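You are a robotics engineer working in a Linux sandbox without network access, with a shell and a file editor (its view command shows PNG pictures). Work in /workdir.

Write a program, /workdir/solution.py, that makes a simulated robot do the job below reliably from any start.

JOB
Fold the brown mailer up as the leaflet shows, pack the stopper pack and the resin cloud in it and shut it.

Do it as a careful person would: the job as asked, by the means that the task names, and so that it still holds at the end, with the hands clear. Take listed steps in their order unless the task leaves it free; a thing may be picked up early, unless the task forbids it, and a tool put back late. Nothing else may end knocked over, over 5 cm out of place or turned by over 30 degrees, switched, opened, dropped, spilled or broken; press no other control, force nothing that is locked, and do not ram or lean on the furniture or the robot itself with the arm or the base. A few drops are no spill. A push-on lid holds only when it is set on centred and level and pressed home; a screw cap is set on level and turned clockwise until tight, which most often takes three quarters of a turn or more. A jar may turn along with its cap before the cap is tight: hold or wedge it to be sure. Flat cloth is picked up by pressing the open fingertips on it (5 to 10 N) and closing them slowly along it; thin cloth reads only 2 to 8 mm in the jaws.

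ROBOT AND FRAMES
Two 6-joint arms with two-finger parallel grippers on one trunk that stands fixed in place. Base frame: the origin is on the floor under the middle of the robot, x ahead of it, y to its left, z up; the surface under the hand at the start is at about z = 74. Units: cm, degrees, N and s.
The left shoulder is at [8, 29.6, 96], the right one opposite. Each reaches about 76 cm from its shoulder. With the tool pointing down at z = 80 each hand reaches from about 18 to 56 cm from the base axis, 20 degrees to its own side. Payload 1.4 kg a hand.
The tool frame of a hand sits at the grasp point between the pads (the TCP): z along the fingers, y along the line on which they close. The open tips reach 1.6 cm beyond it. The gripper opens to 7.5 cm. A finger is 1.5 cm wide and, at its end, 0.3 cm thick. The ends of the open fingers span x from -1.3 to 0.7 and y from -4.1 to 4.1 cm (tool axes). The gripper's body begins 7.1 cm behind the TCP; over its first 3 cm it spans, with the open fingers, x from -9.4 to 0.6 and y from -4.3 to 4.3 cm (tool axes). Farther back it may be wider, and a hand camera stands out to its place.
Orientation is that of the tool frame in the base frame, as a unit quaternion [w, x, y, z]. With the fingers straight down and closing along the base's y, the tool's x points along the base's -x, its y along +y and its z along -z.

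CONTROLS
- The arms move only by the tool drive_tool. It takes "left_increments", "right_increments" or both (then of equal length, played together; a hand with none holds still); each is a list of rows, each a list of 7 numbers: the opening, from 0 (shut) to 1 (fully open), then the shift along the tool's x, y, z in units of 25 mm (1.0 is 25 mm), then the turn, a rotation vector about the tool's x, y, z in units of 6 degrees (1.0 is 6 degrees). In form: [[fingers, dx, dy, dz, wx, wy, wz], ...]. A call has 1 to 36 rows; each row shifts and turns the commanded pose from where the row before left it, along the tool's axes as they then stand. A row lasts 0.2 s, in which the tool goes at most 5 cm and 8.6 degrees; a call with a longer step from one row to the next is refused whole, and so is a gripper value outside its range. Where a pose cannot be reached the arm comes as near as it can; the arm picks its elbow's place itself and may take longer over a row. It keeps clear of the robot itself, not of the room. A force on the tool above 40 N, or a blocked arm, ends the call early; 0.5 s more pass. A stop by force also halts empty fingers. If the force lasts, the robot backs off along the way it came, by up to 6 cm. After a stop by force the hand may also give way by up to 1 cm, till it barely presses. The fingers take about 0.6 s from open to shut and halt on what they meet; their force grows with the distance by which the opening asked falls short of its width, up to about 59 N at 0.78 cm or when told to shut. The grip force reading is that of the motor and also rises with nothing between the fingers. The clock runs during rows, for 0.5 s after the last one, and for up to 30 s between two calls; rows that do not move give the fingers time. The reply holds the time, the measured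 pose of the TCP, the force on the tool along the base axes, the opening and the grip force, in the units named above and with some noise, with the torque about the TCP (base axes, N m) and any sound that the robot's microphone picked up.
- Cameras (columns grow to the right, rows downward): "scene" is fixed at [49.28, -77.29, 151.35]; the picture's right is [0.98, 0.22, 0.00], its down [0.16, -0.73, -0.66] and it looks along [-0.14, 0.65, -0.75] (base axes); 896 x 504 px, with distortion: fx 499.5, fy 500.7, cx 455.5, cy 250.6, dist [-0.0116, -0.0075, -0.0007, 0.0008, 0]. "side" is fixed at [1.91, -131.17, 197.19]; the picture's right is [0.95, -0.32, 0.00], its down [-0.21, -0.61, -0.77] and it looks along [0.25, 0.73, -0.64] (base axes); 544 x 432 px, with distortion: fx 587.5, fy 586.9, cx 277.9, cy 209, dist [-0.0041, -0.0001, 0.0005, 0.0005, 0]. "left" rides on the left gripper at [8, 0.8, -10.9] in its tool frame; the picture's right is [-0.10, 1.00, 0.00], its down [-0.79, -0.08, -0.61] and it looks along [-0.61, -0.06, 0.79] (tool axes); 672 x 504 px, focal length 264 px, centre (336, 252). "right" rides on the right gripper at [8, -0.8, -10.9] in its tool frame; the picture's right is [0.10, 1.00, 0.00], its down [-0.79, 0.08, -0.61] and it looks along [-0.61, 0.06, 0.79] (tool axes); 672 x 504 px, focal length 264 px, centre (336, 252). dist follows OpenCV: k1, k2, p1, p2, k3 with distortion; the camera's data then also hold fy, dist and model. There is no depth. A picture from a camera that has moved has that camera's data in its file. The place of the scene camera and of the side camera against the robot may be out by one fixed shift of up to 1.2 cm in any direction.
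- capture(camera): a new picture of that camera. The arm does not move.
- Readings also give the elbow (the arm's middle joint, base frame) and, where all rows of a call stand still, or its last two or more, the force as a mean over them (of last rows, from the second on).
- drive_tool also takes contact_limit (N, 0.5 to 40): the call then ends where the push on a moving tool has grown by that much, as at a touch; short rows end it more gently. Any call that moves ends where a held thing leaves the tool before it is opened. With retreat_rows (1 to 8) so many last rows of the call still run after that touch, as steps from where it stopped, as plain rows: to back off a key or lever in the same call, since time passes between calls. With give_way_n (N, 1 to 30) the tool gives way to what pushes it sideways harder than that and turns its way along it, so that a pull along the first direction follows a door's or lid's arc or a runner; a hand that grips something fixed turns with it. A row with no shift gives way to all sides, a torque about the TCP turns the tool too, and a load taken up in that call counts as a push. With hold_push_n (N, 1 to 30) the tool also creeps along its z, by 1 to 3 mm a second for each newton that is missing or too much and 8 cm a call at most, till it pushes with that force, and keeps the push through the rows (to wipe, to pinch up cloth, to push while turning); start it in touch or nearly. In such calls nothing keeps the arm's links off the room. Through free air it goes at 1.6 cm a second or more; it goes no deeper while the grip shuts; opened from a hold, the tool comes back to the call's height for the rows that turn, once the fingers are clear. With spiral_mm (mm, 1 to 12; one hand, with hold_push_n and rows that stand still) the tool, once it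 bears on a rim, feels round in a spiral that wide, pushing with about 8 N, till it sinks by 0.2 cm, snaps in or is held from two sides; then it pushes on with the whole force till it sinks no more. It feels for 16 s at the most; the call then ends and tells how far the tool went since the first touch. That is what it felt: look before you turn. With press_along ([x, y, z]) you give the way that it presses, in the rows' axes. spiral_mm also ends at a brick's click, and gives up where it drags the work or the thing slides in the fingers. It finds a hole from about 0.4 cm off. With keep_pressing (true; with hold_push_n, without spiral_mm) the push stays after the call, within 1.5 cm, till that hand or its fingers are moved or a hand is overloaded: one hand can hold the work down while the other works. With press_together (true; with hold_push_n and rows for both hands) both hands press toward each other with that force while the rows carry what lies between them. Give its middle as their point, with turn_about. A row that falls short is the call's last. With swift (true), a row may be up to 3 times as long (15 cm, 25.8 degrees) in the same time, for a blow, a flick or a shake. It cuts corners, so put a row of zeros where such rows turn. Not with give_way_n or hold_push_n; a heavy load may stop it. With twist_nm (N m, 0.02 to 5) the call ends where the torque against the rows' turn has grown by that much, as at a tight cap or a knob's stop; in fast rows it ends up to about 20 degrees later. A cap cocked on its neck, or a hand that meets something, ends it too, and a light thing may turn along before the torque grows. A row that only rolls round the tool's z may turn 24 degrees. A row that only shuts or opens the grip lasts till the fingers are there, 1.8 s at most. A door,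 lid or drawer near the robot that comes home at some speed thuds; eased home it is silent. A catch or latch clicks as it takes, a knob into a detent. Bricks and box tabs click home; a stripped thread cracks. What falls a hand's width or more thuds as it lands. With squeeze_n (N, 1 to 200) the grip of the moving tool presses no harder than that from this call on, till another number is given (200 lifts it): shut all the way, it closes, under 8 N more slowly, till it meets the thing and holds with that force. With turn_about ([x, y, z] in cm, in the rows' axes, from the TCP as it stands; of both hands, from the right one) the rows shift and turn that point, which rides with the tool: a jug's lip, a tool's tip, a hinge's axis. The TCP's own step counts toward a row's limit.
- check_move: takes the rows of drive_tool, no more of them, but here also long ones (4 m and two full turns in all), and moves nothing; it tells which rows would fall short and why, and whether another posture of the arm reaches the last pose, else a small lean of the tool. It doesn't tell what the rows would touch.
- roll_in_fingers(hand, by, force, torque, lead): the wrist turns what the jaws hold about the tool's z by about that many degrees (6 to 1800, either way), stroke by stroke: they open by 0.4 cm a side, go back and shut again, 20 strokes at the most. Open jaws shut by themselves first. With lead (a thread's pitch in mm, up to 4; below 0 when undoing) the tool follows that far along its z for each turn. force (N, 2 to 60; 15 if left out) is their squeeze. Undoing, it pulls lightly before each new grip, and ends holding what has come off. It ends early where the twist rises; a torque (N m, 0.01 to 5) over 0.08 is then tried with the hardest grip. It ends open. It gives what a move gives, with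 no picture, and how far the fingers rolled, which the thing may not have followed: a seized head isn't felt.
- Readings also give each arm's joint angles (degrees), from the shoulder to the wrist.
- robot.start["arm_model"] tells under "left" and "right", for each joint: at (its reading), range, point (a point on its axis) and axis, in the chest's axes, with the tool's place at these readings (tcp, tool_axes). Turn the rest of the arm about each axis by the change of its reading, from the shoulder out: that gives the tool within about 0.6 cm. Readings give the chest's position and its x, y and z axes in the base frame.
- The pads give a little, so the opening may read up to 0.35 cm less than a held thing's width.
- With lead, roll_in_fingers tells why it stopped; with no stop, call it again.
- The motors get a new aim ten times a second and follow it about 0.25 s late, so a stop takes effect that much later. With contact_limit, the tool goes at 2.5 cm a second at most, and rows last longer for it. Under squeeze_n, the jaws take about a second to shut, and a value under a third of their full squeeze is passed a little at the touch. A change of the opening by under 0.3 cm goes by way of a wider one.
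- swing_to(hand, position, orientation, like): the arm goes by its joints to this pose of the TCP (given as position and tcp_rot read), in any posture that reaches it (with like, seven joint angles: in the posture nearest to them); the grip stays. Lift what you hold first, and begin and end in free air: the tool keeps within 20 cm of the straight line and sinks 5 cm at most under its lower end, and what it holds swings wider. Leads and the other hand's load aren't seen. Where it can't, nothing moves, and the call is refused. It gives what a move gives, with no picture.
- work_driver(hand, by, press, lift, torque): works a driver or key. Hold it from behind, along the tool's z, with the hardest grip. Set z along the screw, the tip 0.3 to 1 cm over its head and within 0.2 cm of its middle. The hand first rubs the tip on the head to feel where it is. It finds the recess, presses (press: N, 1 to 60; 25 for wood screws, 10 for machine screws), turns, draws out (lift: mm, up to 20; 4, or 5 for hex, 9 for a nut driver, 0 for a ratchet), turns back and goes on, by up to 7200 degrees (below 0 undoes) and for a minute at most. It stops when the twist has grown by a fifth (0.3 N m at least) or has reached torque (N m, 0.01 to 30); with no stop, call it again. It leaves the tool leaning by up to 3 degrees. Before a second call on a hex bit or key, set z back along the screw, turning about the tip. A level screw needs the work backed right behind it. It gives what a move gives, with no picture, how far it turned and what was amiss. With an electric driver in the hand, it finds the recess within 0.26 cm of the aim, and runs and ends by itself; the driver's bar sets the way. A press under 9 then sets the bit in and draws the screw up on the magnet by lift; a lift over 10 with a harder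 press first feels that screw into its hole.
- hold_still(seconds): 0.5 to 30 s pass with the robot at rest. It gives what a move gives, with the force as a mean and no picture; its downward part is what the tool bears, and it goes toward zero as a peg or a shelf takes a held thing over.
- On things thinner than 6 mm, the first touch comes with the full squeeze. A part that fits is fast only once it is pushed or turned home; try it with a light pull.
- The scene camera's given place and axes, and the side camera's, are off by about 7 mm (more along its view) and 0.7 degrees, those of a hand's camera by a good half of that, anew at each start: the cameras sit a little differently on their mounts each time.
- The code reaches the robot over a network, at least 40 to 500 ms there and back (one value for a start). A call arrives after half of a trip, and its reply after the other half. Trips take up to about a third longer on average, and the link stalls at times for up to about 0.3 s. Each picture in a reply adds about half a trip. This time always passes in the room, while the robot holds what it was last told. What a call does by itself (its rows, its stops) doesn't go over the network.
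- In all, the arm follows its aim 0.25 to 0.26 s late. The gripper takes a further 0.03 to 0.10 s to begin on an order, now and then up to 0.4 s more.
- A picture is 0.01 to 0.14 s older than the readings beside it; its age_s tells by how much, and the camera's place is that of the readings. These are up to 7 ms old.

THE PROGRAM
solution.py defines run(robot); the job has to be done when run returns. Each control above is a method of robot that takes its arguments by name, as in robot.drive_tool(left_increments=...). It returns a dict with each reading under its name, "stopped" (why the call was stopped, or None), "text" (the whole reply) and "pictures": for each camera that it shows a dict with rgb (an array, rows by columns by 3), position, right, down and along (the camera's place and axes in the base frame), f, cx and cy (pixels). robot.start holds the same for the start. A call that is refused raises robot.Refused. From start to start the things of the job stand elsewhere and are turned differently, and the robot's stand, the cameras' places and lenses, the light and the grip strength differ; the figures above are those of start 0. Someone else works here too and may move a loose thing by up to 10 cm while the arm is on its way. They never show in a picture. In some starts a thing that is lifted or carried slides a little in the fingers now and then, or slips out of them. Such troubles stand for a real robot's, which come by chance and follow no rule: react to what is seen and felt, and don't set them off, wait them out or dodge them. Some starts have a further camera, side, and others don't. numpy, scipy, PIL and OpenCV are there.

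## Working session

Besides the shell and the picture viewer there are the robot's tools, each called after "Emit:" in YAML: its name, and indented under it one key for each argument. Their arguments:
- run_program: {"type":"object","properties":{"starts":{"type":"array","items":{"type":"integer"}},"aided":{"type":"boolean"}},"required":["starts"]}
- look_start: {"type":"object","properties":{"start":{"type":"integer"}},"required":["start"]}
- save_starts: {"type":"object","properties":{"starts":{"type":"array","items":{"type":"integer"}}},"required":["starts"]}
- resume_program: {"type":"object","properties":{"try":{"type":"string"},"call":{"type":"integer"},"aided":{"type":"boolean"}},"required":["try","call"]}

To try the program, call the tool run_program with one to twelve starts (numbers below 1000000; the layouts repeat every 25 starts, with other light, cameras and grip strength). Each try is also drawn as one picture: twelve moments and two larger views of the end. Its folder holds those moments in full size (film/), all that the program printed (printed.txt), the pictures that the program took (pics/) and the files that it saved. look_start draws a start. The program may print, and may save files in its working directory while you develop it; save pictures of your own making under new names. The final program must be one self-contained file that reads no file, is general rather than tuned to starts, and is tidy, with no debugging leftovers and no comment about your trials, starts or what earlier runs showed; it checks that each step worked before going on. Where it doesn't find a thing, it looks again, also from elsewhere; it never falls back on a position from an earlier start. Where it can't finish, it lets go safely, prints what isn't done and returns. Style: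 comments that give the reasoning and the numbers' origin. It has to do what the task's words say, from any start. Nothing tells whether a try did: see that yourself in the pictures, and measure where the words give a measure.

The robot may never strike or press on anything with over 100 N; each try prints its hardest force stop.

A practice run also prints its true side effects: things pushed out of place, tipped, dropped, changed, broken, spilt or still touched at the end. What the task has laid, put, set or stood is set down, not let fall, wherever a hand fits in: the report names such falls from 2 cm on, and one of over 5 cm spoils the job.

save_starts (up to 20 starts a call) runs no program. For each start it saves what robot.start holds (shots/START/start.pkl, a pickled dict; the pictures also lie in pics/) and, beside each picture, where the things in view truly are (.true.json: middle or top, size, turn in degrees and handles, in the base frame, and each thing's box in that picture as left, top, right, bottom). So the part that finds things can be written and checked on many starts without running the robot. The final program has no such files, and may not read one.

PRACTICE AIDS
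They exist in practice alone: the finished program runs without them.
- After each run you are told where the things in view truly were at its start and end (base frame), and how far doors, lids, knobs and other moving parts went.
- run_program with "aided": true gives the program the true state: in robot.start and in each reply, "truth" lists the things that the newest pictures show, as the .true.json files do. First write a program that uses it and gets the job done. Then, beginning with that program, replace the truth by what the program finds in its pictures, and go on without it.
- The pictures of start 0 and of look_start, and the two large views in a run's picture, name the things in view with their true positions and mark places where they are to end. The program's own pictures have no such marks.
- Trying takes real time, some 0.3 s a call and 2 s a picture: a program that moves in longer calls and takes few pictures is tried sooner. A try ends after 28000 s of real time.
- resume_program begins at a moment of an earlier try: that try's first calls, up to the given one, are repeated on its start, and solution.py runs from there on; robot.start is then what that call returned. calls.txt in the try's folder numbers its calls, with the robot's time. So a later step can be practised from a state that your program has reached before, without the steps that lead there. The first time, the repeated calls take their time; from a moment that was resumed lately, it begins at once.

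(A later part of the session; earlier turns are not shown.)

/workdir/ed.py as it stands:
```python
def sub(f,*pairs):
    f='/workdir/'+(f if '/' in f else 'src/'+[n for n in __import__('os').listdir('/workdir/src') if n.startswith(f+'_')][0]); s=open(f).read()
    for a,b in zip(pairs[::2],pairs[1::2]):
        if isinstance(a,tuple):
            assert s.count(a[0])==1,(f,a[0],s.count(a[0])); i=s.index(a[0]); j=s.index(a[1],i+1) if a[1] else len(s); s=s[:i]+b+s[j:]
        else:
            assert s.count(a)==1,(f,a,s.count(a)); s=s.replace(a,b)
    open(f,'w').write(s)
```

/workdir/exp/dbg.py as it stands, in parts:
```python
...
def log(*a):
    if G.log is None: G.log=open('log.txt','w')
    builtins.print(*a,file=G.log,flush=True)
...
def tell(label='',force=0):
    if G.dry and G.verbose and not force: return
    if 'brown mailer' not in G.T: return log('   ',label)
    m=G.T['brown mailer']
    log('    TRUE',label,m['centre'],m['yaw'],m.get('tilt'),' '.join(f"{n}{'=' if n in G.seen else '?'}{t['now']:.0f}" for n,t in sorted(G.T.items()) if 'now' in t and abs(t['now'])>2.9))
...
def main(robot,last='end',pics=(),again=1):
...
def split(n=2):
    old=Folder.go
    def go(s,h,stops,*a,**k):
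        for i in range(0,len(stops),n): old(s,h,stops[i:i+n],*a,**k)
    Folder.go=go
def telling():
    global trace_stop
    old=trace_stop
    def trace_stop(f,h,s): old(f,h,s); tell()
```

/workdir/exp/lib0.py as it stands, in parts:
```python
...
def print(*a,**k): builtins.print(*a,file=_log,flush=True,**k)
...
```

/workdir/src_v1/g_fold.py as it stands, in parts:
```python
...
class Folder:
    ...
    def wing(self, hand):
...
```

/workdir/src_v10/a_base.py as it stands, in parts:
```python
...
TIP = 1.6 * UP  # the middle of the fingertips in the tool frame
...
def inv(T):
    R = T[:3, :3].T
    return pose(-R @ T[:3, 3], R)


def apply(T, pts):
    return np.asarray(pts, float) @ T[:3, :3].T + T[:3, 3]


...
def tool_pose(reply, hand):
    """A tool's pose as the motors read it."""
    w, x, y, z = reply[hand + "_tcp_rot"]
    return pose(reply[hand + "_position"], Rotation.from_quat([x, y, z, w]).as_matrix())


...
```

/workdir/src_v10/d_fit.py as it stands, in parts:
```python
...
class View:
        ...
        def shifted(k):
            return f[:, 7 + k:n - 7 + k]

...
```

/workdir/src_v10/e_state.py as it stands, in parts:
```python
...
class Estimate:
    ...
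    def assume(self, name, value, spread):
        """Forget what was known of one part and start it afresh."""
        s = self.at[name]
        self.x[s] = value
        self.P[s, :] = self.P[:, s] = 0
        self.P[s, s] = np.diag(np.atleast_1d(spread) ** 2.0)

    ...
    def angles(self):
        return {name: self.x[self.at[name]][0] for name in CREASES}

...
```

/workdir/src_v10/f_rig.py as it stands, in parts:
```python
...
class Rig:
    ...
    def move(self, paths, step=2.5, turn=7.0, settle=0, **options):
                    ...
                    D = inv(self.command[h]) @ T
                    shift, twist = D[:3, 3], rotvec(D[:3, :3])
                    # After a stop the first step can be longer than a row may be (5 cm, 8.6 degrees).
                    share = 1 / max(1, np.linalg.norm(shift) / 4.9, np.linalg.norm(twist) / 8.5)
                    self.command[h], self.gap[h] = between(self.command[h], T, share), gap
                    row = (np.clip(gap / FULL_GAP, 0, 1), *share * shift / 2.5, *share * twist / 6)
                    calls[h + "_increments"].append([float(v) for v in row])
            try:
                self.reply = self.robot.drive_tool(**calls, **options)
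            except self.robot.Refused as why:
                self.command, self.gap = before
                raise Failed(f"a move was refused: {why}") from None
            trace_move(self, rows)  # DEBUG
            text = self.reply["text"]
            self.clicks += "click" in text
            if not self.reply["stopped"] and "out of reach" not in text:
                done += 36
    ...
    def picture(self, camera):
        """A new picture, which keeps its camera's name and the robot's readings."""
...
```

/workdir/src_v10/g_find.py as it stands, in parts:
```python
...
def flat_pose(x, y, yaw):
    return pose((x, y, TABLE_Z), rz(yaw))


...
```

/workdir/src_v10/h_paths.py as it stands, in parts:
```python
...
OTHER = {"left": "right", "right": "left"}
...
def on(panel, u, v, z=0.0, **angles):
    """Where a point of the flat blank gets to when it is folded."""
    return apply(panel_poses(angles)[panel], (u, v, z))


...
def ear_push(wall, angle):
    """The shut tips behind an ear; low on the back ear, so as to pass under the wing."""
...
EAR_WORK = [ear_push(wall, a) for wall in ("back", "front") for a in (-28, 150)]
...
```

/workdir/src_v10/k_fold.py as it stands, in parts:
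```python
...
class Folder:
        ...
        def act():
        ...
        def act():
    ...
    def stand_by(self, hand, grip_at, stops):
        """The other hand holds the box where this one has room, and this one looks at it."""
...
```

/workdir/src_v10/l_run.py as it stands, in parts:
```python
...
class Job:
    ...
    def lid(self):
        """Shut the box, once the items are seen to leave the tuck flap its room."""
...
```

```bash
cd /workdir && awk '$1>=164 && $1<=182' runs/092_start1012/calls.txt | tr '\n' ';' | sed 's/ s / /g; s/drive_tool/d/g'; echo; cat lw; ./lw 093/1012 back earsR 2>/dev/null | cut -c1-170 | head -20; python3 - <<'EOF'
import glob,re
for d in sorted(glob.glob('runs/0[89][0389]_start*/log.txt')):
    if d[5:8] not in ('088','089','090','093'): continue
    L=open(d).read().splitlines(); out=[]
    for i,l in enumerate(L):
        if l.startswith('== fold back'):
            st=next((x for x in L[i+1:] if 'STATE' in x and (l.split()[2]+':') in x),'')
            m=re.search(l.split()[2]+r':(-?\d+)~\d+(\(\S+\))?',st)
            off=re.search(r'off (\[.*?\])',L[i+2]) if 'ear' in l else None
            out.append(l.split()[2][-1]+(m[1]+(m[2] or '') if m else '?')+(' z'+off[1][1:-1].split()[2] if off else ''))
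    print(d[5:8],d[14:-8],' | '.join(out))
EOF
```

```text
164 449.8 capture;165 453.8 d;166 459.5 d;167 464.2 hold_still;168 467.7 d;169 472.3 d;170 472.4 capture;171 477.9 d;172 483.4 d;173 488.0 hold_still;174 491.5 d;175 496.5 d;176 496.7 capture;177 502.2 d;178 507.9 d;179 512.5 hold_still;180 515.9 d;181 521.0 d;182 521.1 capture;
#!/usr/bin/env python3
# lw run/start [from] [to]: waypoints with only those true values that changed
import sys,re,subprocess,os
t=subprocess.run(['/workdir/lg',*sys.argv[1:]],env={**os.environ,'V':'1'},capture_output=True,text=True).stdout
o=''; last={}
for l in t.split('\n'):
    if l.startswith('TRUE'):
        m=re.search(r'\[(\S+), (\S+), (\S+)\] (\S+) (\S+)',l); d=dict(zip(('x','y','z','yaw','tilt'),map(float,m.groups())))
        d.update({a:float(b) for a,b in re.findall(r'(\w+)=(-?\d+)',l)})
        for k,v in d.items():
            if abs(v-last.get(k,-999))>=(.5 if len(k)==1 else 2): o+=f' {k}={v:g}'; last[k]=v
    else: o+='\n'+re.sub(r'>> stopped in (row \d+) \((.)\w* hand\): the (held thing|force)',r'>>\1 \2 \3',l.lstrip('.'))[:170].replace(' off ',' ').replace('-0. ','0 ').replace('. ',' ').replace('.]',']')
print(o)

#### 093_start1012
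@back 156 t=434
157 l [10 -6.1 8.1] [0.1 -0.2 0 ] F [2 -1 0] g 4.0
158 46.8 0.6 -60 err 0.5 -0.4 -1 wingL:-1~1(-13) m 194/222
159 l [4.8 -5.7 4.7] [-0.1 -0.2 0 ] F [3 -1 2] g 3.5
161 l [4.8 -5.2 4.3] [-0.3 0 0.4] F [6 -3 6] g 0.2
spot [47 1 -60] -> [46 0 -85] 18 -47
163 r [17 -3 13] [0.1 0 -0.4] F [-3 -5 0] g 7.5
164 46.0 -0.8 -85 err 1.0 -0.2 -1 wingL:-1~1(-13) m 199/226
slip [-0 0.5 0.4 -0.5 -0.7 0.4]
== fold backER 0
165 r [11.2 7.4 1.7] [0.1 -0.1 0 ] F [1 0 3] g 0.0
166 r [5.4 3.7 1.1] [0.2 -0.1 -0.1] F [3 -4 3] g 0.0
168 r [14.1 0.5 4.6] [-0.1 0.1 -0.4] F [0 4 -3] g 0.0
169 r [16 0 11] [0 0 -0.2] F [1 -2 -1] g 1.9
170 45.9 -0.4 -85 err 0.7 -0.3 -1 backER:89~3(90) m 252/267
== fold frontER 0
171 r [11.1 -7.2 3 ] [0.1 0 0 ] F [1 -2 1] g 0.0
172 r [5.6 -3.5 3 ] [0.3 0.3 -0.4] F [1 5 -2] g 0.0
088 101 k81(81) | R93(93) z0. | L91(91) z0.2
088 102 k81(80) | R88(89) z-0. | L94(93) z0.3
088 103 k82(82) | R90(93) z-0.1 | L91(92) z-0.2
088 105 k81(81) | R90(91) z0.1 | L89(89) z0.4
088 106 k81(81) | R85(87) z-0.3 | L90(90) z0.1
088 107 k79(80) | R91(89) z-0.1 | L93(95) z0.2
088 110 k81(81) | R90(88) z0.1 | L96(93) z0.3
088 119 k83(83) | R87(87) z-0.1 | L91(92) z0.4
088 120 k81(81) | R86(85) z-0.1 | L94(94) z0.3
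088 124 
088 69 k71(72) | k80(80) | R87(84) z-0.1 | L98(97) z0.2
088 70 
089 119 k83(83) | R85(87) z-0.2 | L95(92) z0.4
089 124 k82(82) | R94(92) z0. | L90(90) z0.3
089 128 k81(81) | R88(88) z-0.2 | L96(93) z0.3
089 144 k81(81) | R12(80) z-0.5 | R85(80) z-0.5 | L84(86) z0.2
089 145 k-1(0?) | k-1(0?) | k-1(0?) | k-1(0?) | k-1(0?) | k-1(0?) | k-1(0?) | k-0(0?)
089 149 k81(81) | R90(92) z-0. | L94(95) z0.3
089 153 k82(82) | R92(90) z-0. | L90(90) z-0.1
089 169 k83(83) | R90(90) z0. | L94(92) z0.3
089 170 k81(82) | R84(82) z-0.2 | L94(96) z0.2
089 174 k81(81) | R95(91) z-0.2 | L92(94) z0.4
089 178 k81(81) | R93(92) z0.1 | L93(94) z0.3
089 70 k79(78) | R92(94) z0.4 | L95(94) z0.5
090 144 k83(83) | R89(90) z0.2 | L91(91) z0.4
090 145 k80(80) | R88(87) z0.1 | L90(93) z0.5
090 200 k81(80) | R94(92) z0. | L88(92) z0.3
090 203 k82(82) | R89(90) z-0.3 | L94(95) z0.3
090 204 k81(81) | R92(90) z0.2 | L91(94) z0.3
090 208 k80(80) | R90(92) z0. | L91(94) z-0.
090 209 k80(80) | R93(91) z0.2 | L91(92) z0.2
090 211 k80(80) | R89(90) z0.1 | L93(89) z0.1
090 212 k79(80) | R96(96) z0.1 | L97(93) z-0.2
090 213 k81(81) | R94(93) z-0. | L91(95) z-0.
090 219 k83(83) | R88(89) z0.2 | L98(96) z0.2
090 224 k80(81) | R93(94) z-0.1 | L95(95) z0.1
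093 1008 k80(81) | R90(93) z0. | L91(90) z0.
093 1012 k80(80) | R89(90) z-0.1 | L96(94) z0.2
093 1016 k80(80) | R87(87) z-0.1 | L97(95) z0.3
093 1024 k82(82) | R91(91) z0. | L94(93) z-0.2
```

```bash
cd /workdir && cat > solution.py <<'EOF'
def run(robot):
    T={}
    for c in ('scene','left','right'):
        r=robot.capture(camera=c)
        for t in r.get('truth',[]): T[t.get('name')]=t
    print({k[13:]:round(t['now']) for k,t in T.items() if 'now' in t and abs(t['now'])>3}, T.get('brown mailer'))
    s=robot.start
    print(s['right_position'],s['right_tcp_rot'],s['right_force'],s['left_position'],s['left_force'])
EOF
```

```text
(no output)
```

Emit:
resume_program:
  try: "092_start1012"
  call: 167
  aided: true

```text
start 1012: the program ran to its end; ended at 465 s after 3 calls; force stops 0; side effects: mailer front is still touched; mailer right back ear is still touched; picture: runs/094_start1012/film.png
truly, at the start (base frame, cm): brown mailer middle [43.4, 8.9, 74.2], turned -106.0 degrees; stopper pack middle [51.1, -15.8, 75.0], turned 36.0 degrees; brown mailer inside top [43.8, 8.8, 74.3], turned -106.0 degrees; resin cloud middle [41.8, 35.0, 74.9], turned 140.0 degrees; brown mailer right inner wall middle [38.1, -9.2, 74.2], turned to -0.0 degrees (shut 90.0, open 0.0); brown mailer right wall top middle [39.0, -6.0, 74.2], turned to -0.0 degrees (shut 90.0, open 0.0); brown mailer right outer wall middle [40.0, -2.6, 74.2], turned to 0.0 degrees (shut 90.0, open 0.0); brown mailer right front ear middle [32.5, 0.9, 74.2], turned to -0.0 degrees (shut 90.0, open 0.0); brown mailer right back ear middle [48.2, -3.7, 74.2], turned to -0.0 degrees (shut 90.0, open 0.0); brown mailer front wall middle [35.4, 11.2, 74.2], turned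 to -0.0 degrees (shut 90.0, open 0.0); brown mailer left front ear middle [38.6, 21.5, 74.2], turned to -0.0 degrees (shut 90.0, open 0.0); brown mailer right lid wing middle [56.3, -5.3, 74.2], turned to -0.0 degrees (shut 90.0, open 0.0); brown mailer back wall middle [51.4, 6.6, 74.2], turned to -0.0 degrees (shut 90.0, open 0.0); brown mailer left outer wall middle [46.7, 20.4, 74.2], turned to 0.0 degrees (shut 90.0, open 0.0); brown mailer left wall top middle [47.7, 23.8, 74.2], turned to -0.0 degrees (shut 90.0, open 0.0); brown mailer left inner wall middle [48.7, 27.0, 74.2], turned to -0.0 degrees (shut 90.0, open 0.0)
truly, at the end (base frame, cm): brown mailer middle [46.6, 3.9, 74.3], turned -83.0 degrees; stopper pack middle [60.9, -26.7, 75.0], turned 2.0 degrees; brown mailer inside top [47.0, 3.9, 74.4], turned -83.0 degrees; resin cloud middle [42.9, 42.0, 74.9], turned -163.0 degrees; brown mailer right back ear middle [52.2, -2.5, 77.8], turned to 128.6 degrees (shut 90.0, open 0.0); brown mailer left front ear middle [40.1, 14.0, 77.1], turned to -1.3 degrees (shut 90.0, open 0.0); brown mailer right outer wall middle [48.0, -8.0, 74.5], turned to 0.1 degrees (shut 90.0, open 0.0); brown mailer front wall middle [41.4, 3.3, 77.4], turned to 88.8 degrees (shut 90.0, open 0.0); brown mailer back wall middle [53.0, 4.7, 77.2], turned to 65.8 degrees (shut 90.0, open 0.0); brown mailer right front ear middle [42.6, -7.4, 77.4], turned to -1.1 degrees (shut 90.0, open 0.0); brown mailer right wall top middle [48.4, -11.5, 74.5], turned to 0.9 degrees (shut 90.0, open 0.0); brown mailer left outer wall middle [45.1, 15.8, 74.2], turned to 1.1 degrees (shut 90.0, open 0.0); brown mailer right inner wall middle [48.8, -14.8, 74.7], turned to 1.0 degrees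 (shut 90.0, open 0.0); brown mailer right lid wing middle [57.4, -4.7, 84.8], turned to 1.1 degrees (shut 90.0, open 0.0); brown mailer left wall top middle [44.7, 19.3, 74.2], turned to -0.2 degrees (shut 90.0, open 0.0); brown mailer left back ear middle [51.8, 15.4, 76.8], turned to -3.6 degrees (shut 90.0, open 0.0)
truly, parts that move: brown mailer right inner wall turns from 90 (shut) to 0 (open) degrees: -0 at the start, -0 to 1 on the way, 1 at the end; brown mailer right wall top turns from 90 (shut) to 0 (open) degrees: -0 at the start, -0.1 to 2.3 on the way, 0.9 at the end; brown mailer right outer wall turns from 90 (shut) to 0 (open) degrees: 0 at the start, -0.7 to 2.6 on the way, 0.1 at the end; brown mailer right front ear turns from 90 (shut) to 0 (open) degrees: -0 at the start, -6.9 to 0.3 on the way, -1.1 at the end; brown mailer right back ear turns from 90 (shut) to 0 (open) degrees: -0 at the start, -4.9 to 128.6 on the way, 128.6 at the end; brown mailer front wall turns from 90 (shut) to 0 (open) degrees: -0 at the start, -0 to 139.8 on the way, 88.8 at the end; brown mailer left front ear turns from 90 (shut) to 0 (open) degrees: -0 at the start, -6.9 to 0.1 on the way, -1.3 at the end; brown mailer right lid wing turns from 90 (shut) to 0 (open) degrees: -0 at the start, -0 to 1.3 on the way, 1.1 at the end
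{'right back ear': 129, 'front wall': 89, 'back wall': 66, 'left back ear': -4} {'name': 'brown mailer', 'centre': [46.6, 3.9, 74.3], 'size': [17.6, 10.3, 0.3], 'yaw': -83.0, 'tilt': 1, 'foot_top_z': [74.0, 74.6]}
[49.07, -2.2, 76.61] [0.15, 0.226, 0.847, 0.458] [-3.2, -2.9, 2.1] [40.54, 9.67, 79.98] [-2.1, -0.1, 3.3]
```

```bash
cd /workdir && ls runs/094_start1012/pics/*.png; python3 - <<'EOF'
import cv2,glob,numpy as np
f=sorted(glob.glob('/workdir/runs/094_start1012/pics/*.png'))
l=cv2.imread([x for x in f if 'left' in x][-1]); r=cv2.imread([x for x in f if 'right' in x][-1])
cv2.imwrite('/workdir/v/b.jpg',np.hstack([cv2.resize(l[90:330,250:570],None,fx=2.1,fy=2.1),cv2.resize(r[130:370,180:500],None,fx=2.1,fy=2.1)]))
exec(open('dev.py').read().split('def load')[0])
B=flat_pose(46.6,3.9,-83)
T=tool_pose({'right_position':[49.07,-2.2,76.61],'right_tcp_rot':[0.15,0.226,0.847,0.458]},'right')
print(apply(inv(B)@T,TIP), ear_push('back',163).p, on('back_earR',11.9,5.42,0,back=66,back_earR=129), on('back_earR',13.27,5.9,0,back=66,back_earR=129))
for a in (-28,0,30,60,80,100,120,140,163):
    s=ear_push('back',a); print(a,s.p.round(1),[on('back_earR',11.9,5.42,0,back=b,back_earR=a)[2].round(1) for b in (86,80,70,60)], s.R.T.round(2).tolist())
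EOF
```

```text
runs/094_start1012/pics/202_scene.png
runs/094_start1012/pics/203_left.png
runs/094_start1012/pics/204_right.png
[5.32 2.58 1.75] [5.42 3.67 1.1 ] [6.48 2.76 1.51] [5.61 1.98 2.38]
-28 [11.2  7.4  1.7] [np.float64(0.3), np.float64(0.1), np.float64(-0.2), np.float64(-0.5)] [[-0.34, -0.94, -0.0], [-0.53, 0.19, 0.83], [-0.78, 0.28, -0.56]]
0 [11.9  5.8  1.7] [np.float64(0.4), np.float64(0.4), np.float64(0.4), np.float64(0.3)] [[-0.34, -0.94, -0.0], [-0.53, 0.19, 0.83], [-0.78, 0.28, -0.56]]
30 [11.7  4.1  1.7] [np.float64(0.5), np.float64(0.7), np.float64(0.9), np.float64(1.2)] [[-0.4, -0.92, 0.0], [-0.51, 0.22, 0.83], [-0.76, 0.33, -0.56]]
60 [10.7  2.6  1.8] [np.float64(0.6), np.float64(0.9), np.float64(1.4), np.float64(1.8)] [[-0.46, -0.89, 0.0], [-0.5, 0.26, 0.83], [-0.74, 0.38, -0.56]]
80 [9.7 2.  1.9] [np.float64(0.7), np.float64(1.0), np.float64(1.5), np.float64(2.0)] [[-0.49, -0.87, 0.0], [-0.49, 0.28, 0.83], [-0.72, 0.41, -0.56]]
100 [8.5 1.8 1.7] [np.float64(0.7), np.float64(1.0), np.float64(1.6), np.float64(2.1)] [[-0.53, -0.85, -0.0], [-0.47, 0.3, 0.83], [-0.7, 0.44, -0.56]]
120 [7.3 2.  1.5] [np.float64(0.6), np.float64(0.9), np.float64(1.4), np.float64(1.9)] [[-0.56, -0.83, -0.0], [-0.46, 0.32, 0.83], [-0.68, 0.47, -0.56]]
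140 [6.3 2.6 1.3] [np.float64(0.6), np.float64(0.8), np.float64(1.2), np.float64(1.5)] [[-0.6, -0.8, -0.0], [-0.45, 0.33, 0.83], [-0.66, 0.5, -0.56]]
163 [5.4 3.7 1.1] [np.float64(0.5), np.float64(0.6), np.float64(0.8), np.float64(1.0)] [[-0.62, -0.79, -0.0], [-0.44, 0.34, 0.83], [-0.65, 0.51, -0.56]]
```

View /workdir/v/b.jpg

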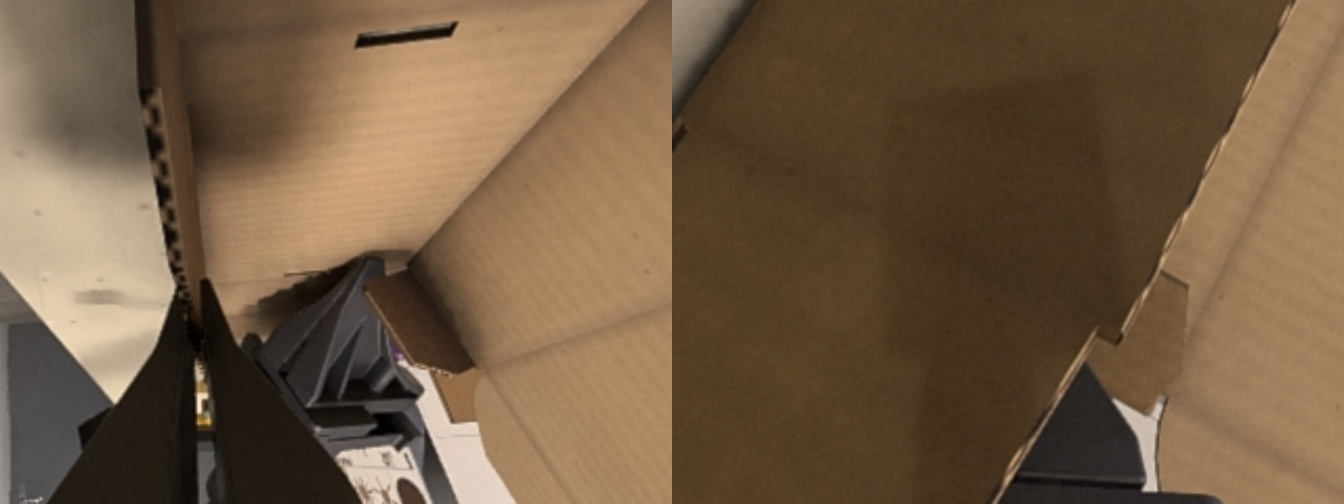

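```bash
cd /workdir && python3 - <<'EOF'
from ed import sub
sub('h', '''    """The shut tips behind an ear; low on the back ear, so as to pass under the wing."""''',
 '''    """The shut tips behind an ear. On the back ear they are low enough to pass under the wing,
    and 1 cm above its lower edge, under which they would lever the wall back."""''',
 '(1.7, 1.9, 1.1))', '(1.7, 2.1, 1.6))')
sub('k', '''        self.finished = set()
''', '''        self.rest = {"front": 84, "back": 84}  # how far up each wall stands when it is let go
        self.finished = set()
''',
 'self.est.assume(wall, 84, 4)', 'self.est.assume(wall, self.rest[wall], 4)',
 '''        def act():
            start = ear_push(''', '''        def act():
            if self.grip_at is front_grip:
                self.rest["back"] = self.est.angles()["back"]
            # The path suits a back wall at about 80 degrees; one that leans further out is held upright by the lid.
            grip_at = lid_grip if self.rest[wall] < 72 else front_grip
            if (self.holder, self.grip_at) != (OTHER[hand], grip_at):
                self.stand_by(hand, grip_at, EAR_WORK)
            start = ear_push(''',
 '''            self.est.assume(name, angle, 0.5)
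''', '''            self.est.assume(name, angle, 0.5)
        self.rest["back"] = 84  # its ear is now locked in
''')
EOF
cat > exp/e2.py <<'EOF'
DZ=-0.7
_ear=ear_push
def ear_push(wall,a):
    s=_ear(wall,a); return s.shifted(0,0,DZ*(wall=='back'))
def run(robot):
    telling(); b=main(robot,last='earsL'); b.rig.picture('scene'); tell('END')
EOF
./mk exp/e2.py runs/093_start1012/ck_back.pkl; grep CHECK runs/093_start1012/log.txt | head -6
```

```text
CHECKPOINT survey call 35 clock 47.9
CHECKPOINT clear call 65 clock 128.8
CHECKPOINT front call 134 clock 347.6
CHECKPOINT back call 156 clock 434.0
CHECKPOINT earsR call 176 clock 491.9
CHECKPOINT earsL call 198 clock 553.8
```

Emit:
resume_program:
  try: "093_start1012"
  call: 156
  aided: true

```text
start 1012: the program ran to its end; ended at 671 s after 87 calls; force stops 0; side effects: mailer front is still touched; picture: runs/095_start1012/film.png
truly, at the start (base frame, cm): brown mailer middle [43.4, 8.9, 74.2], turned -106.0 degrees; stopper pack middle [51.1, -15.8, 75.0], turned 36.0 degrees; brown mailer inside top [43.8, 8.8, 74.3], turned -106.0 degrees; resin cloud middle [41.8, 35.0, 74.9], turned 140.0 degrees; brown mailer right inner wall middle [38.1, -9.2, 74.2], turned to -0.0 degrees (shut 90.0, open 0.0); brown mailer right wall top middle [39.0, -6.0, 74.2], turned to -0.0 degrees (shut 90.0, open 0.0); brown mailer right outer wall middle [40.0, -2.6, 74.2], turned to 0.0 degrees (shut 90.0, open 0.0); brown mailer right front ear middle [32.5, 0.9, 74.2], turned to -0.0 degrees (shut 90.0, open 0.0); brown mailer right back ear middle [48.2, -3.7, 74.2], turned to -0.0 degrees (shut 90.0, open 0.0); brown mailer front wall middle [35.4, 11.2, 74.2], turned to -0.0 degrees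 (shut 90.0, open 0.0); brown mailer left front ear middle [38.6, 21.5, 74.2], turned to -0.0 degrees (shut 90.0, open 0.0); brown mailer right lid wing middle [56.3, -5.3, 74.2], turned to -0.0 degrees (shut 90.0, open 0.0); brown mailer back wall middle [51.4, 6.6, 74.2], turned to -0.0 degrees (shut 90.0, open 0.0); brown mailer left outer wall middle [46.7, 20.4, 74.2], turned to 0.0 degrees (shut 90.0, open 0.0); brown mailer left wall top middle [47.7, 23.8, 74.2], turned to -0.0 degrees (shut 90.0, open 0.0); brown mailer left inner wall middle [48.7, 27.0, 74.2], turned to -0.0 degrees (shut 90.0, open 0.0)
truly, at the end (base frame, cm): brown mailer middle [46.3, -0.2, 74.1], turned -82.0 degrees; stopper pack middle [61.0, -26.6, 75.0], turned 3.0 degrees; brown mailer inside top [46.7, -0.2, 74.3], turned -82.0 degrees; resin cloud middle [43.1, 42.1, 74.9], turned -162.0 degrees; brown mailer right front ear middle [44.6, -9.0, 77.1], turned to 91.2 degrees (shut 90.0, open 0.0); brown mailer front wall middle [41.2, -0.9, 77.3], turned to 90.5 degrees (shut 90.0, open 0.0); brown mailer right back ear middle [51.2, -8.0, 77.7], turned to 92.9 degrees (shut 90.0, open 0.0); brown mailer right outer wall middle [47.9, -12.1, 74.2], turned to 0.0 degrees (shut 90.0, open 0.0); brown mailer left lid wing middle [53.4, 10.8, 84.9], turned to -8.2 degrees (shut 90.0, open 0.0); brown mailer left wall top middle [44.3, 15.1, 74.2], turned to -0.4 degrees (shut 90.0, open 0.0); brown mailer left inner wall middle [43.8, 18.5, 74.2], turned to 0.3 degrees (shut 90.0, open 0.0); brown mailer right wall top middle [48.4, -15.6, 74.2], turned to 0.7 degrees (shut 90.0, open 0.0); brown mailer back wall middle [52.3, 0.6, 77.2], turned to 74.2 degrees (shut 90.0, open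 0.0); brown mailer left front ear middle [42.4, 7.7, 77.1], turned to 93.2 degrees (shut 90.0, open 0.0); brown mailer left back ear middle [49.0, 8.6, 77.7], turned to 93.8 degrees (shut 90.0, open 0.0); brown mailer left outer wall middle [44.7, 11.7, 74.2], turned to 0.4 degrees (shut 90.0, open 0.0)
truly, parts that move: brown mailer right inner wall turns from 90 (shut) to 0 (open) degrees: -0 at the start, -0 to 1 on the way, 0.8 at the end; brown mailer right wall top turns from 90 (shut) to 0 (open) degrees: -0 at the start, -0.1 to 2.1 on the way, 0.7 at the end; brown mailer right outer wall turns from 90 (shut) to 0 (open) degrees: 0 at the start, -1.3 to 2.8 on the way, 0 at the end; brown mailer right front ear turns from 90 (shut) to 0 (open) degrees: -0 at the start, -10.1 to 157.1 on the way, 91.2 at the end; brown mailer right back ear turns from 90 (shut) to 0 (open) degrees: -0 at the start, -5.4 to 159.9 on the way, 92.9 at the end; brown mailer front wall turns from 90 (shut) to 0 (open) degrees: -0 at the start, -0 to 141.3 on the way, 90.5 at the end; brown mailer left front ear turns from 90 (shut) to 0 (open) degrees: -0 at the start, -10.1 to 160.3 on the way, 93.2 at the end; brown mailer right lid wing turns from 90 (shut) to 0 (open) degrees: -0 at the start, -0 to 1.3 on the way, 1 at the end
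```

```bash
cd /workdir && grep -E "== fold|STATE|END|fail|FAIL" runs/095_start1012/log.txt | cut -c1-200; sed -i 's/^DZ=.*/DZ=0.7/' exp/e2.py; ./mk exp/e2.py runs/093_start1012/ck_back.pkl
```

```text
158 STATE 46.8 0.6 -60 err 0.4 -0.4 -1 wingL:-1~1(-13) m 202/222
164 STATE 45.9 -0.8 -86 err 0.9 -0.2 -2 wingL:-1~1(-13) m 201/226
== fold back_earR 0
170 STATE 46.2 -1.0 -84 err 1.3 -0.3 -1 back:75~1(62) back_earR:64~2(65) m 209/278
== fold back_earR 1
176 STATE 46.4 -0.9 -84 err 1.3 -0.3 -1 back:73~1(60) back_earR:61~1(65) m 212/276
== fold back_earR 2
182 STATE 46.6 -0.2 -84 err 0.7 -0.2 -1 back_earR:68~1(65) m 291/327
== fold back_earR 3
188 STATE 46.3 0.4 -71 err -0.1 -0.1 -1 wingL:-2~1(-14) m 140/143
194 STATE 45.1 -1.1 -84 err 0.4 -0.1 -1 tilt 1 m 192/210
200 STATE 45.2 -1.0 -84 err 0.4 -0.3 -1 tilt 1 back_earR:93~3(93) m 241/247
== fold front_earR 0
208 STATE 45.2 -0.9 -83 err 0.4 -0.2 -1 wingL:-2~1(-8) m 167/186
213 STATE 45.3 -1.6 -83 err 0.7 -0.2 -1 m 235/239
219 STATE 45.8 -1.3 -83 err 0.8 -0.3 -2 front_earR:88~3(91) m 239/240
224 STATE 45.7 -1.1 -83 err 0.5 -0.4 -2 m 261/271
229 STATE 46.1 -0.8 -84 err 0.4 -0.2 -2 m 174/184
== fold back_earL 0
235 STATE 46.1 -0.6 -84 err 0.3 -0.2 -2 back_earL:93~3(94) m 208/217
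== fold front_earL 0
241 STATE 46.2 -0.5 -84 err 0.3 -0.1 -2 front_earL:94~3(93) m 229/231
    TRUE END [46.3, -0.2, 74.1] -82.0 0 back=74 back_earL=94 back_earR=93 front=90 front_earL=93 front_earR=91 wingL=-8
    TRUE END [46.3, -0.2, 74.1] -82.0 0 back=74 back_earL=94 back_earR=93 front=90 front_earL=93 front_earR=91 wingL=-8
```

Emit:
resume_program:
  try: "093_start1012"
  call: 156
  aided: true

```text
start 1012: the program ran to its end; ended at 606 s after 68 calls; force stops 0; side effects: mailer front is still touched; picture: runs/096_start1012/film.png
truly, at the start (base frame, cm): brown mailer middle [43.4, 8.9, 74.2], turned -106.0 degrees; stopper pack middle [51.1, -15.8, 75.0], turned 36.0 degrees; brown mailer inside top [43.8, 8.8, 74.3], turned -106.0 degrees; resin cloud middle [41.8, 35.0, 74.9], turned 140.0 degrees; brown mailer right inner wall middle [38.1, -9.2, 74.2], turned to -0.0 degrees (shut 90.0, open 0.0); brown mailer right wall top middle [39.0, -6.0, 74.2], turned to -0.0 degrees (shut 90.0, open 0.0); brown mailer right outer wall middle [40.0, -2.6, 74.2], turned to 0.0 degrees (shut 90.0, open 0.0); brown mailer right front ear middle [32.5, 0.9, 74.2], turned to -0.0 degrees (shut 90.0, open 0.0); brown mailer right back ear middle [48.2, -3.7, 74.2], turned to -0.0 degrees (shut 90.0, open 0.0); brown mailer front wall middle [35.4, 11.2, 74.2], turned to -0.0 degrees (shut 90.0, open 0.0); brown mailer left front ear middle [38.6, 21.5, 74.2], turned to -0.0 degrees (shut 90.0, open 0.0); brown mailer right lid wing middle [56.3, -5.3, 74.2], turned to -0.0 degrees (shut 90.0, open 0.0); brown mailer back wall middle [51.4, 6.6, 74.2], turned to -0.0 degrees (shut 90.0, open 0.0); brown mailer left outer wall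 middle [46.7, 20.4, 74.2], turned to 0.0 degrees (shut 90.0, open 0.0); brown mailer left wall top middle [47.7, 23.8, 74.2], turned to -0.0 degrees (shut 90.0, open 0.0); brown mailer left inner wall middle [48.7, 27.0, 74.2], turned to -0.0 degrees (shut 90.0, open 0.0)
truly, at the end (base frame, cm): brown mailer middle [46.5, 1.4, 74.2], turned -100.0 degrees; stopper pack middle [61.0, -26.6, 75.0], turned 3.0 degrees; brown mailer inside top [46.9, 1.3, 74.3], turned -100.0 degrees; resin cloud middle [43.1, 42.1, 74.9], turned -162.0 degrees; brown mailer right front ear middle [42.1, -6.7, 77.2], turned to 83.7 degrees (shut 90.0, open 0.0); brown mailer front wall middle [41.3, 2.2, 77.3], turned to 89.3 degrees (shut 90.0, open 0.0); brown mailer right back ear middle [48.5, -7.8, 77.5], turned to 83.5 degrees (shut 90.0, open 0.0); brown mailer right outer wall middle [44.4, -10.4, 74.2], turned to 0.6 degrees (shut 90.0, open 0.0); brown mailer left lid wing middle [55.9, 9.8, 85.2], turned to -13.5 degrees (shut 90.0, open 0.0); brown mailer left wall top middle [49.1, 16.6, 74.2], turned to -0.4 degrees (shut 90.0, open 0.0); brown mailer left inner wall middle [49.6, 20.0, 74.2], turned to 0.3 degrees (shut 90.0, open 0.0); brown mailer right wall top middle [43.9, -13.9, 74.2], turned to 0.9 degrees (shut 90.0, open 0.0); brown mailer back wall middle [52.2, 0.4, 77.3], turned to 78.3 degrees (shut 90.0, open 0.0); brown mailer left front ear middle [45.0, 10.2, 77.2], turned to 91.9 degrees (shut 90.0, open 0.0); brown mailer left back ear middle [51.3, 8.9, 77.6], turned to 96.8 degrees (shut 90.0, open 0.0); brown mailer left outer wall middle [48.5, 13.2, 74.2], turned to 0.0 degrees (shut 90.0, open 0.0)
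truly, parts that move: brown mailer right inner wall turns from 90 (shut) to 0 (open) degrees: -0 at the start, -0 to 1 on the way, 0.9 at the end; brown mailer right wall top turns from 90 (shut) to 0 (open) degrees: -0 at the start, -0 to 1 on the way, 0.9 at the end; brown mailer right outer wall turns from 90 (shut) to 0 (open) degrees: 0 at the start, 0 to 1.6 on the way, 0.6 at the end; brown mailer right front ear turns from 90 (shut) to 0 (open) degrees: -0 at the start, -0.3 to 155.9 on the way, 83.7 at the end; brown mailer right back ear turns from 90 (shut) to 0 (open) degrees: -0 at the start, -0 to 144.9 on the way, 83.5 at the end; brown mailer front wall turns from 90 (shut) to 0 (open) degrees: -0 at the start, -0 to 90.8 on the way, 89.3 at the end; brown mailer left front ear turns from 90 (shut) to 0 (open) degrees: -0 at the start, -1.2 to 158.4 on the way, 91.9 at the end; brown mailer right lid wing turns from 90 (shut) to 0 (open) degrees: -0 at the start, -0.7 to 1.2 on the way, -0.6 at the end
```

```bash
cd /workdir && grep -E "== fold|STATE|END|fail|FAIL" runs/096_start1012/log.txt | cut -c1-200; awk '$1>=183 && $1<=196' runs/092_start1012/calls.txt | tr '\n' ';' | sed 's/ s / /g; s/drive_tool/d/g'
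```

```text
158 STATE 46.8 0.7 -60 err 0.4 -0.3 -1 wingL:-1~1(-13) m 195/221
164 STATE 45.9 -0.8 -85 err 0.9 -0.2 -1 wingL:-1~1(-13) m 198/226
== fold back_earR 0
170 STATE 45.9 -0.4 -85 err 0.6 -0.3 -1 back_earR:85~2(84) m 268/281
== fold front_earR 0
176 STATE 46.4 -0.4 -85 err 0.9 -0.1 -2 front_earR:87~3(91) m 280/296
181 STATE 46.1 -0.2 -85 err 0.7 -0.3 -2 m 255/271
186 STATE 46.7 0.1 -86 err 0.3 0.0 -2 m 154/181
== fold back_earL 0
194 STATE 46.9 -0.4 -104 err 0.9 -0.0 -1 m 221/227
200 STATE 46.0 0.6 -101 err 0.5 0.0 -2 tilt 1 wingL:-3~1(-14) m 138/161
206 STATE 45.8 0.7 -100 err 0.6 -0.1 -1 tilt 1 back_earL:93~3(97) wingL:-4~1(-14) m 213/219
== fold front_earL 0
211 STATE 45.6 0.6 -101 err 0.7 -0.3 -2 m 235/261
216 STATE 46.4 1.0 -100 err 0.5 0.2 -1 wingL:-7~1(-14) m 206/245
222 STATE 46.3 1.3 -101 err 0.2 -0.2 -1 front_earL:94~3(92) m 214/227
    TRUE END [46.5, 1.4, 74.2] -100.0 0 back=78 back_earL=97 back_earR=84 front=89 front_earL=92 front_earR=84 wingL=-14
    TRUE END [46.5, 1.4, 74.2] -100.0 0 back=78 back_earL=97 back_earR=84 front=89 front_earL=92 front_earR=84 wingL=-14
183 524.2 d;184 529.9 d;185 534.6 hold_still;186 538.1 d;187 539.8 d;188 540.0 capture;189 542.6 d;190 544.2 d;191 547.4 d;192 549.5 d;193 549.6 capture;194 552.3 d;195 553.4 d;196 555.0 d;
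```

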